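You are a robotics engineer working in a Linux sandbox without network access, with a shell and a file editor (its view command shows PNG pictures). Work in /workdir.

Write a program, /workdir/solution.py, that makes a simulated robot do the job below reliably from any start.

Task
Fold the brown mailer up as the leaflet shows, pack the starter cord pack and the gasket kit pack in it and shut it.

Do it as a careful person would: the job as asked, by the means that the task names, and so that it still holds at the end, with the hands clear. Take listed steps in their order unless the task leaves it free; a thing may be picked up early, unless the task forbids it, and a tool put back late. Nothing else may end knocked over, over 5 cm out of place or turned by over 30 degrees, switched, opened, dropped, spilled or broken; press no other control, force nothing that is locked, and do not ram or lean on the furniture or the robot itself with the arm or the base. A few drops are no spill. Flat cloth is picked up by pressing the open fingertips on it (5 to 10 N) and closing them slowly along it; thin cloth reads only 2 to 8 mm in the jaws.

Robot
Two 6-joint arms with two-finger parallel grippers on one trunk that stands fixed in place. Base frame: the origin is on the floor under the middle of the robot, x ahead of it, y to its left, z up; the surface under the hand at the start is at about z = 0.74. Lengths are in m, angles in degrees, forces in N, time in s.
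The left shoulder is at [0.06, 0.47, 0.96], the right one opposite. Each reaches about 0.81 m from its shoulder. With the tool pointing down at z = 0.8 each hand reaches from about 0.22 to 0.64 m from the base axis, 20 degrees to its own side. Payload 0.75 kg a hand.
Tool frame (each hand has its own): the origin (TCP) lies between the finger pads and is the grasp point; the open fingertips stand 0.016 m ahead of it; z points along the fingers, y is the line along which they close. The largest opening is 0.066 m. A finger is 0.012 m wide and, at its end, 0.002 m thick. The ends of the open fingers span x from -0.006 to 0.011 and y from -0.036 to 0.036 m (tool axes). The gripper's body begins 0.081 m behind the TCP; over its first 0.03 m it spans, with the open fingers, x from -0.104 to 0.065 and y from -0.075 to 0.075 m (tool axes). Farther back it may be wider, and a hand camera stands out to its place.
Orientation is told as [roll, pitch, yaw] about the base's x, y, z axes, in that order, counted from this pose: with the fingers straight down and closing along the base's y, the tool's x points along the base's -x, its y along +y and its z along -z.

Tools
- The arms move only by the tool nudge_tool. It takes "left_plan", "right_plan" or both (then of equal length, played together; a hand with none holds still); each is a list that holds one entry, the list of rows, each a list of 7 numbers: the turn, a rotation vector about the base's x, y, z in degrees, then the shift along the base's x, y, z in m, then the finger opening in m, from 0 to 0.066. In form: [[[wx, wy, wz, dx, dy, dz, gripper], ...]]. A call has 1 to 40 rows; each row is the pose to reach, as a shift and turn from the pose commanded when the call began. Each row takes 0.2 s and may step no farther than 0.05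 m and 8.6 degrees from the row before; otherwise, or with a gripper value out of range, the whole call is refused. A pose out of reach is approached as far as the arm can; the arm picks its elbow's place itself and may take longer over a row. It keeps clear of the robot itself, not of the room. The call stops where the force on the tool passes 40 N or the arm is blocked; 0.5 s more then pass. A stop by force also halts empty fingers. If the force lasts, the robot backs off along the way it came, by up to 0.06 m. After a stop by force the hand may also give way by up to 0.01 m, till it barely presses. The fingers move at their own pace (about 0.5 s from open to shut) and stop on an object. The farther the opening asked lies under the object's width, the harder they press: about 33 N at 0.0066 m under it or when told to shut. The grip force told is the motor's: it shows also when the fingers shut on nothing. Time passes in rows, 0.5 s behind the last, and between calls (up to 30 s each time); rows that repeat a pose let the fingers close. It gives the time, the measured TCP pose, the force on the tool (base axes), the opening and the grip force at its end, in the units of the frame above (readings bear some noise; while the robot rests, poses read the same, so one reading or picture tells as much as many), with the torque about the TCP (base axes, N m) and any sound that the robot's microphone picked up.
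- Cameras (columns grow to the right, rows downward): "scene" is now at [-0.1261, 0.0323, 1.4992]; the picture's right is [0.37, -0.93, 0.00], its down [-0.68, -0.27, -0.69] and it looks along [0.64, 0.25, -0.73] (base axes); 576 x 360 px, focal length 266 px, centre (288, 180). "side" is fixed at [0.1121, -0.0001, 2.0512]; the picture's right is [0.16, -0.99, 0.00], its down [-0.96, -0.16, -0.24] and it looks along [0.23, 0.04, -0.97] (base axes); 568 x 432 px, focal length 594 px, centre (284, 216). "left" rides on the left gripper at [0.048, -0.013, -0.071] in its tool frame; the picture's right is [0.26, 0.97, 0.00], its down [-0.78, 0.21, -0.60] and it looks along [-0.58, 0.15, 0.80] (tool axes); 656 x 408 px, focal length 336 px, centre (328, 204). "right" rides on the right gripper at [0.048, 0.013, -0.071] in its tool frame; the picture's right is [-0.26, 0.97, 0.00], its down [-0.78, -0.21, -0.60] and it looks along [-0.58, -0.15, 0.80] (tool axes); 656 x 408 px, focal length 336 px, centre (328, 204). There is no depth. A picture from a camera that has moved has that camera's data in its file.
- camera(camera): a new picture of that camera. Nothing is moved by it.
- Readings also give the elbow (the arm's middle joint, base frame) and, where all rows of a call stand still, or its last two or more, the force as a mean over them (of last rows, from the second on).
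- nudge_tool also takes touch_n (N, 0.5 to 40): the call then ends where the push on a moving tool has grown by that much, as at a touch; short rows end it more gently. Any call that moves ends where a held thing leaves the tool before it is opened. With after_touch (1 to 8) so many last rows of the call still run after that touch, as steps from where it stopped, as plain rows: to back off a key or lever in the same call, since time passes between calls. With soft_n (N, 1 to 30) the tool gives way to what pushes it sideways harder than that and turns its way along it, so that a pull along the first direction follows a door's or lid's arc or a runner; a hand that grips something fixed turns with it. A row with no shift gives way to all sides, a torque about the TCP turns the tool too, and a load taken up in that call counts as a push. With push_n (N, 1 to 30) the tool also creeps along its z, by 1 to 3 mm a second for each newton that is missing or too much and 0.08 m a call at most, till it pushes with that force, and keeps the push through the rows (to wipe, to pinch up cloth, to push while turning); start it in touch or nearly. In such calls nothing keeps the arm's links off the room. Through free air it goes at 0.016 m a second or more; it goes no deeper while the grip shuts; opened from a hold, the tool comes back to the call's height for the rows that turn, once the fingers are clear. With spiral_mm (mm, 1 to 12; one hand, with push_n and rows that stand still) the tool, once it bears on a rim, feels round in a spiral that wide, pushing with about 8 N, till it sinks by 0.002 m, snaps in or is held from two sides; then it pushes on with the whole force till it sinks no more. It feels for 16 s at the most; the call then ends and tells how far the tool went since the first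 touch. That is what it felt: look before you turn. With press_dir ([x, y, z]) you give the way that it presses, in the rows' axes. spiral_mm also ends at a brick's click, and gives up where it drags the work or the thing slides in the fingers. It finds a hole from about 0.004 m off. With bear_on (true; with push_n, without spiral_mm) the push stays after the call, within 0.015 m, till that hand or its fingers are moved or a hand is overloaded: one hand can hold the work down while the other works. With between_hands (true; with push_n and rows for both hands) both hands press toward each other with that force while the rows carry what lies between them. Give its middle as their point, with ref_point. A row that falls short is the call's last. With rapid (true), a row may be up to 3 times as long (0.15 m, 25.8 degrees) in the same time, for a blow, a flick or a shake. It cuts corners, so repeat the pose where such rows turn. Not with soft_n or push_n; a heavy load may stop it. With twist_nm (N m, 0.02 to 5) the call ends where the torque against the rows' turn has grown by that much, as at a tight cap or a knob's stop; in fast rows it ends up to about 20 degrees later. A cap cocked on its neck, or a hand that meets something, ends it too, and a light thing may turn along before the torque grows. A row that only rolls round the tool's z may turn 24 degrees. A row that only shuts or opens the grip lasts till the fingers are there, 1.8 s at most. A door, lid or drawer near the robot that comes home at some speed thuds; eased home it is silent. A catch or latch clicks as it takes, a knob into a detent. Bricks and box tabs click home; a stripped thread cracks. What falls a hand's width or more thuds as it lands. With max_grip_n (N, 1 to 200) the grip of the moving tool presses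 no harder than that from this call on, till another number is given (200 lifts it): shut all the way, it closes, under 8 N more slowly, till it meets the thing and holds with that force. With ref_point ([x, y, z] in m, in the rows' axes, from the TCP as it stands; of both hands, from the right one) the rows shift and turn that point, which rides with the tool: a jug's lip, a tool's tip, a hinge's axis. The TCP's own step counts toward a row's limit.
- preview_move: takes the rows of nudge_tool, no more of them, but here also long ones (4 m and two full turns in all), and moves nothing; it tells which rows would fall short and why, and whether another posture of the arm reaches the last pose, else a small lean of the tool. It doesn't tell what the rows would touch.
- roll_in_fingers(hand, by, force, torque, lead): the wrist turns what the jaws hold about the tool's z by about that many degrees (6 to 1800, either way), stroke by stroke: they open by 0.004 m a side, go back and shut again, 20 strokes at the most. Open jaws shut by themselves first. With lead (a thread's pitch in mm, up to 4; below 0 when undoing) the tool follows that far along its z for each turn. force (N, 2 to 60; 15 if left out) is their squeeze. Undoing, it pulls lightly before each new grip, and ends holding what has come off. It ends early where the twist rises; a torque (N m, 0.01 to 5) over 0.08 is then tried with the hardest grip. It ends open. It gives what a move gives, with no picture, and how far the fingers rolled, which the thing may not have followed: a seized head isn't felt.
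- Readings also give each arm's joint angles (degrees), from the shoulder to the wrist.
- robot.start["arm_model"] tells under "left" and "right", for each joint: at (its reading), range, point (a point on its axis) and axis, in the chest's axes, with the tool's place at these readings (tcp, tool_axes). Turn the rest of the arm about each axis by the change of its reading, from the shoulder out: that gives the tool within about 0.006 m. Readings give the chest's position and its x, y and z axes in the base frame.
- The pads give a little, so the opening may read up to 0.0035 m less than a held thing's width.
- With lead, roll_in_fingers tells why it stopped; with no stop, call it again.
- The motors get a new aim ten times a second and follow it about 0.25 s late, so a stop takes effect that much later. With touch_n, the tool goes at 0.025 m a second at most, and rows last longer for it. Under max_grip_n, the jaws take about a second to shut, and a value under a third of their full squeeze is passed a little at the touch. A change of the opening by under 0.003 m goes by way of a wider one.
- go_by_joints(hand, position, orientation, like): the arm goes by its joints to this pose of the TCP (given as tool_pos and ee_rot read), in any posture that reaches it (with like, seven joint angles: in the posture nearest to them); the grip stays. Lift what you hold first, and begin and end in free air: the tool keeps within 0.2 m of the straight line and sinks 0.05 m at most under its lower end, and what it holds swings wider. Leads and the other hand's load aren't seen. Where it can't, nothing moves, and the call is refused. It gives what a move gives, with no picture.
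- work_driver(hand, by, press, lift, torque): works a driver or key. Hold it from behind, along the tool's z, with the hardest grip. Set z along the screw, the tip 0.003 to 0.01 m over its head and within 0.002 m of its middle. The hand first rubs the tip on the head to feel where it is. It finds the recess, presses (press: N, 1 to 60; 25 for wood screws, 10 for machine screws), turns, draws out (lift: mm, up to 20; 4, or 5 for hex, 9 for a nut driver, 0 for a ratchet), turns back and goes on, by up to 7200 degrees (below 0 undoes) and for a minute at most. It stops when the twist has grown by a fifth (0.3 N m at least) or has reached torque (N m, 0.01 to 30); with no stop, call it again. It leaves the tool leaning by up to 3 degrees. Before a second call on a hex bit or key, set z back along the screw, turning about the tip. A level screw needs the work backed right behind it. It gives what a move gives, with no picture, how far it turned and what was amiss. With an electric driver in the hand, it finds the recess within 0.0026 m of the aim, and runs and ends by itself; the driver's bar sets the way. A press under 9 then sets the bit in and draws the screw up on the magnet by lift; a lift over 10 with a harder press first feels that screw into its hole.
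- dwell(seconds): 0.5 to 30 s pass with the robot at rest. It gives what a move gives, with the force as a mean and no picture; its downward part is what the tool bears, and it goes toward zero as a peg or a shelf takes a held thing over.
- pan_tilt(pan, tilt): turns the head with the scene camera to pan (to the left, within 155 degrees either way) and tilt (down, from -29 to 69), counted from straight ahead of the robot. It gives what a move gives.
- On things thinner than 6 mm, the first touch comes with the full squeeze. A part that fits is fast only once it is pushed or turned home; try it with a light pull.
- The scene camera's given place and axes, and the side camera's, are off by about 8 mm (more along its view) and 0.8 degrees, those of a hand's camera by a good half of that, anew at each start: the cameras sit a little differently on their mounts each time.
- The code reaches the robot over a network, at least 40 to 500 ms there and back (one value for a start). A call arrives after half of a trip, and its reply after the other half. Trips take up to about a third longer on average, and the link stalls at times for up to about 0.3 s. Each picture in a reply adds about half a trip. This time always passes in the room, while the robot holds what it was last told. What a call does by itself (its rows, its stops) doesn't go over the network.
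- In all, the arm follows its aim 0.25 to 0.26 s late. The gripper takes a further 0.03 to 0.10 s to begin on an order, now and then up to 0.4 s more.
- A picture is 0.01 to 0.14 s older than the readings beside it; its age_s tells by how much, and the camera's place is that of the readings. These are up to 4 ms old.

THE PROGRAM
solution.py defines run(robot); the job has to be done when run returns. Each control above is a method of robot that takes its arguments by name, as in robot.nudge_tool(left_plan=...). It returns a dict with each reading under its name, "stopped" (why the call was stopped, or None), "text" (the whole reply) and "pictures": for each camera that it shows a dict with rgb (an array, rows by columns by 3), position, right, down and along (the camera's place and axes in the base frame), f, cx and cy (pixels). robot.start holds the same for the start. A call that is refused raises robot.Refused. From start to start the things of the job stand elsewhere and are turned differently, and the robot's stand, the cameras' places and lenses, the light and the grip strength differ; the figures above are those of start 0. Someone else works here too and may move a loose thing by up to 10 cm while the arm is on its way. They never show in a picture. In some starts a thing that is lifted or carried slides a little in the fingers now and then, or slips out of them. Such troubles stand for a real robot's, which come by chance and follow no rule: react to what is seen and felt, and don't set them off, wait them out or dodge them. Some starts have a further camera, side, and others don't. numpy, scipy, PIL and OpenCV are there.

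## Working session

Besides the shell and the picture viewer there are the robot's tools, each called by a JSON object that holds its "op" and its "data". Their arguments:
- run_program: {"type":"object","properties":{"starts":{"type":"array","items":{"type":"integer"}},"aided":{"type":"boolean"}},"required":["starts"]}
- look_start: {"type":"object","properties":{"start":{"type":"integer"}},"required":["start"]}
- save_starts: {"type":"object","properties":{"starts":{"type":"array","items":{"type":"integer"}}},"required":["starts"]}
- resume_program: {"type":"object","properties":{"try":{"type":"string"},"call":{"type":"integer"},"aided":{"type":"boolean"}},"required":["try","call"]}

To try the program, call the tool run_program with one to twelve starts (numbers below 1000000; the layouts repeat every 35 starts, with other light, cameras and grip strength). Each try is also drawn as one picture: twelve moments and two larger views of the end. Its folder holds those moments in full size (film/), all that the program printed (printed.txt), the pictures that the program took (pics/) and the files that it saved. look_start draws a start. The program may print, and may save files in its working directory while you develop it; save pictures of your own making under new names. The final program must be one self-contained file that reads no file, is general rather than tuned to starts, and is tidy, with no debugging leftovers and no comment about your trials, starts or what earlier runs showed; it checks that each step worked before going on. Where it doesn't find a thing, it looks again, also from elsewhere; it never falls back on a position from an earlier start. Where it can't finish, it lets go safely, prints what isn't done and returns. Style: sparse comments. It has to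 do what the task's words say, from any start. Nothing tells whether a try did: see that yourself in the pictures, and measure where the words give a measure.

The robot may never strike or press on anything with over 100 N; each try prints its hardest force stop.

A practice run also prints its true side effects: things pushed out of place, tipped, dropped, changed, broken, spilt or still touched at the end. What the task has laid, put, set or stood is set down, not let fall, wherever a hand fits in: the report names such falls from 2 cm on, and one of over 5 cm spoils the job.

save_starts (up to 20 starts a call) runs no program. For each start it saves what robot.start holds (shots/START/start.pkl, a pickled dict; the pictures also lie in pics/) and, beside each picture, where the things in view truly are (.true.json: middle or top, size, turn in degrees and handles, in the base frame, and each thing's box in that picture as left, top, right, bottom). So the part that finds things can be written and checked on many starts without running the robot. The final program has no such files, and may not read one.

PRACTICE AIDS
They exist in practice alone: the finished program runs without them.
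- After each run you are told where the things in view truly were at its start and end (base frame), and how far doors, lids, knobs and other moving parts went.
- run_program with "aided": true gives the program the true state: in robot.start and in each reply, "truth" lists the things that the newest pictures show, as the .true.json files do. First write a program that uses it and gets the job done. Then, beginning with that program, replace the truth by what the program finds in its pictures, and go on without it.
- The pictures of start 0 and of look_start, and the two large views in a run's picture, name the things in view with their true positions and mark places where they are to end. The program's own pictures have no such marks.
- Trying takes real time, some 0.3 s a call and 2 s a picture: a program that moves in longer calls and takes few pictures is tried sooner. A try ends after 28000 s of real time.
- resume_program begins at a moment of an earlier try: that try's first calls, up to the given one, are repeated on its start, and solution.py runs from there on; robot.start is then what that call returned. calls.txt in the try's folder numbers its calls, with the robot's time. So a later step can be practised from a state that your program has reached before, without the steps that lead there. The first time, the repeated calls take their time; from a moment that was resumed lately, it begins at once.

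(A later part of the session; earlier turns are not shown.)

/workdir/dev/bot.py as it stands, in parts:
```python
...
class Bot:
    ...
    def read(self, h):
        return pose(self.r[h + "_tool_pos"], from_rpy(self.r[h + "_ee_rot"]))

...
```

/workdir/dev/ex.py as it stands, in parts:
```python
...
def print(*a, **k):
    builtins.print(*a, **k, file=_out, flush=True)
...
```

View /tmp/ends.png

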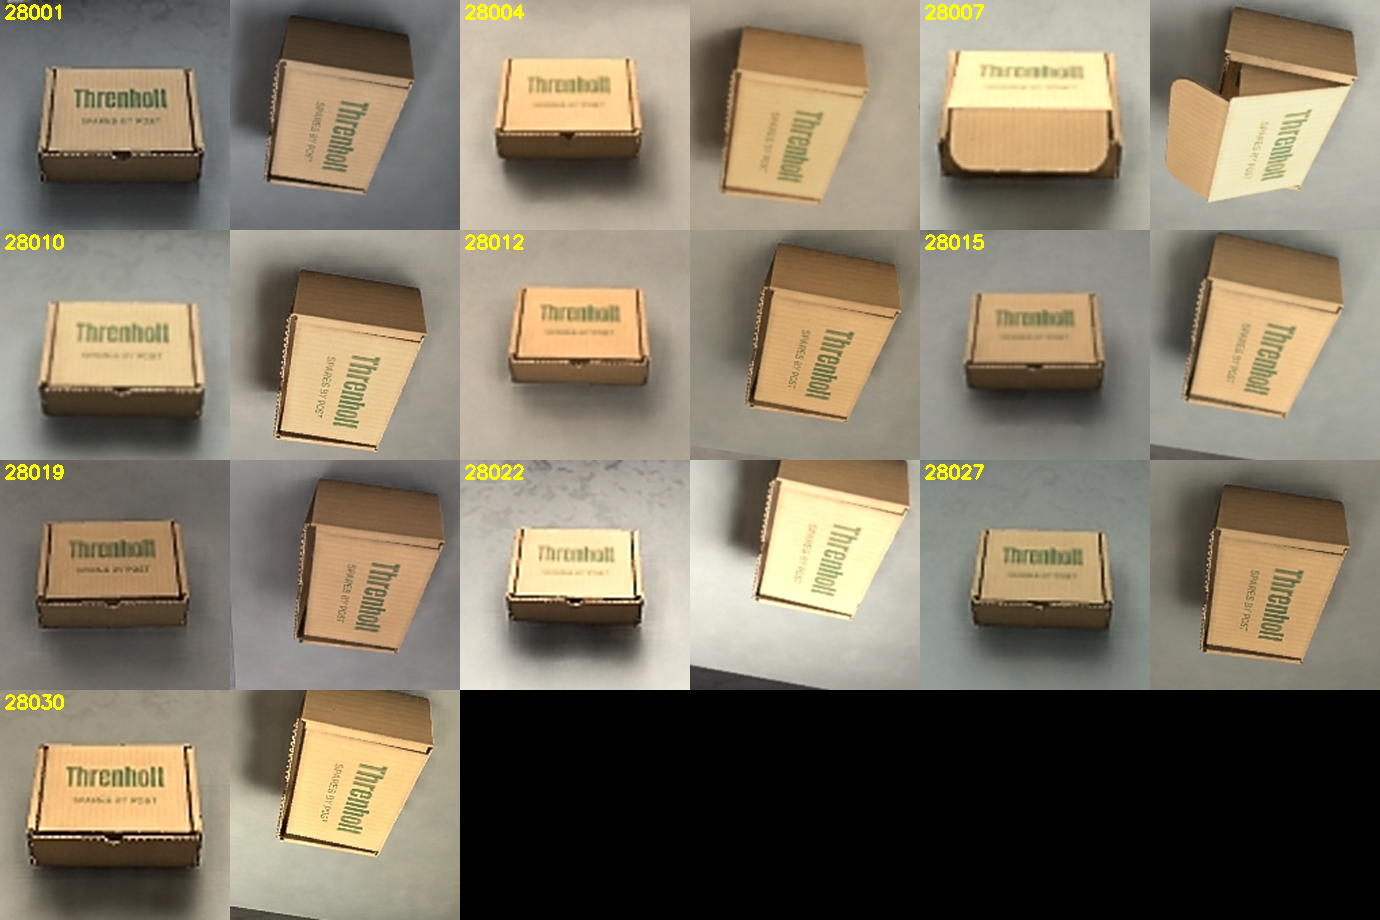

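```bash
cd /workdir && md5sum solution.py keep/final_099.py && python3 -c "import ast;ast.parse(open('solution.py').read());print('parses')"
```

```text
fd0a50f12d4e31dbcb0d809978df61b6  solution.py
fd0a50f12d4e31dbcb0d809978df61b6  keep/final_099.py
parses
```

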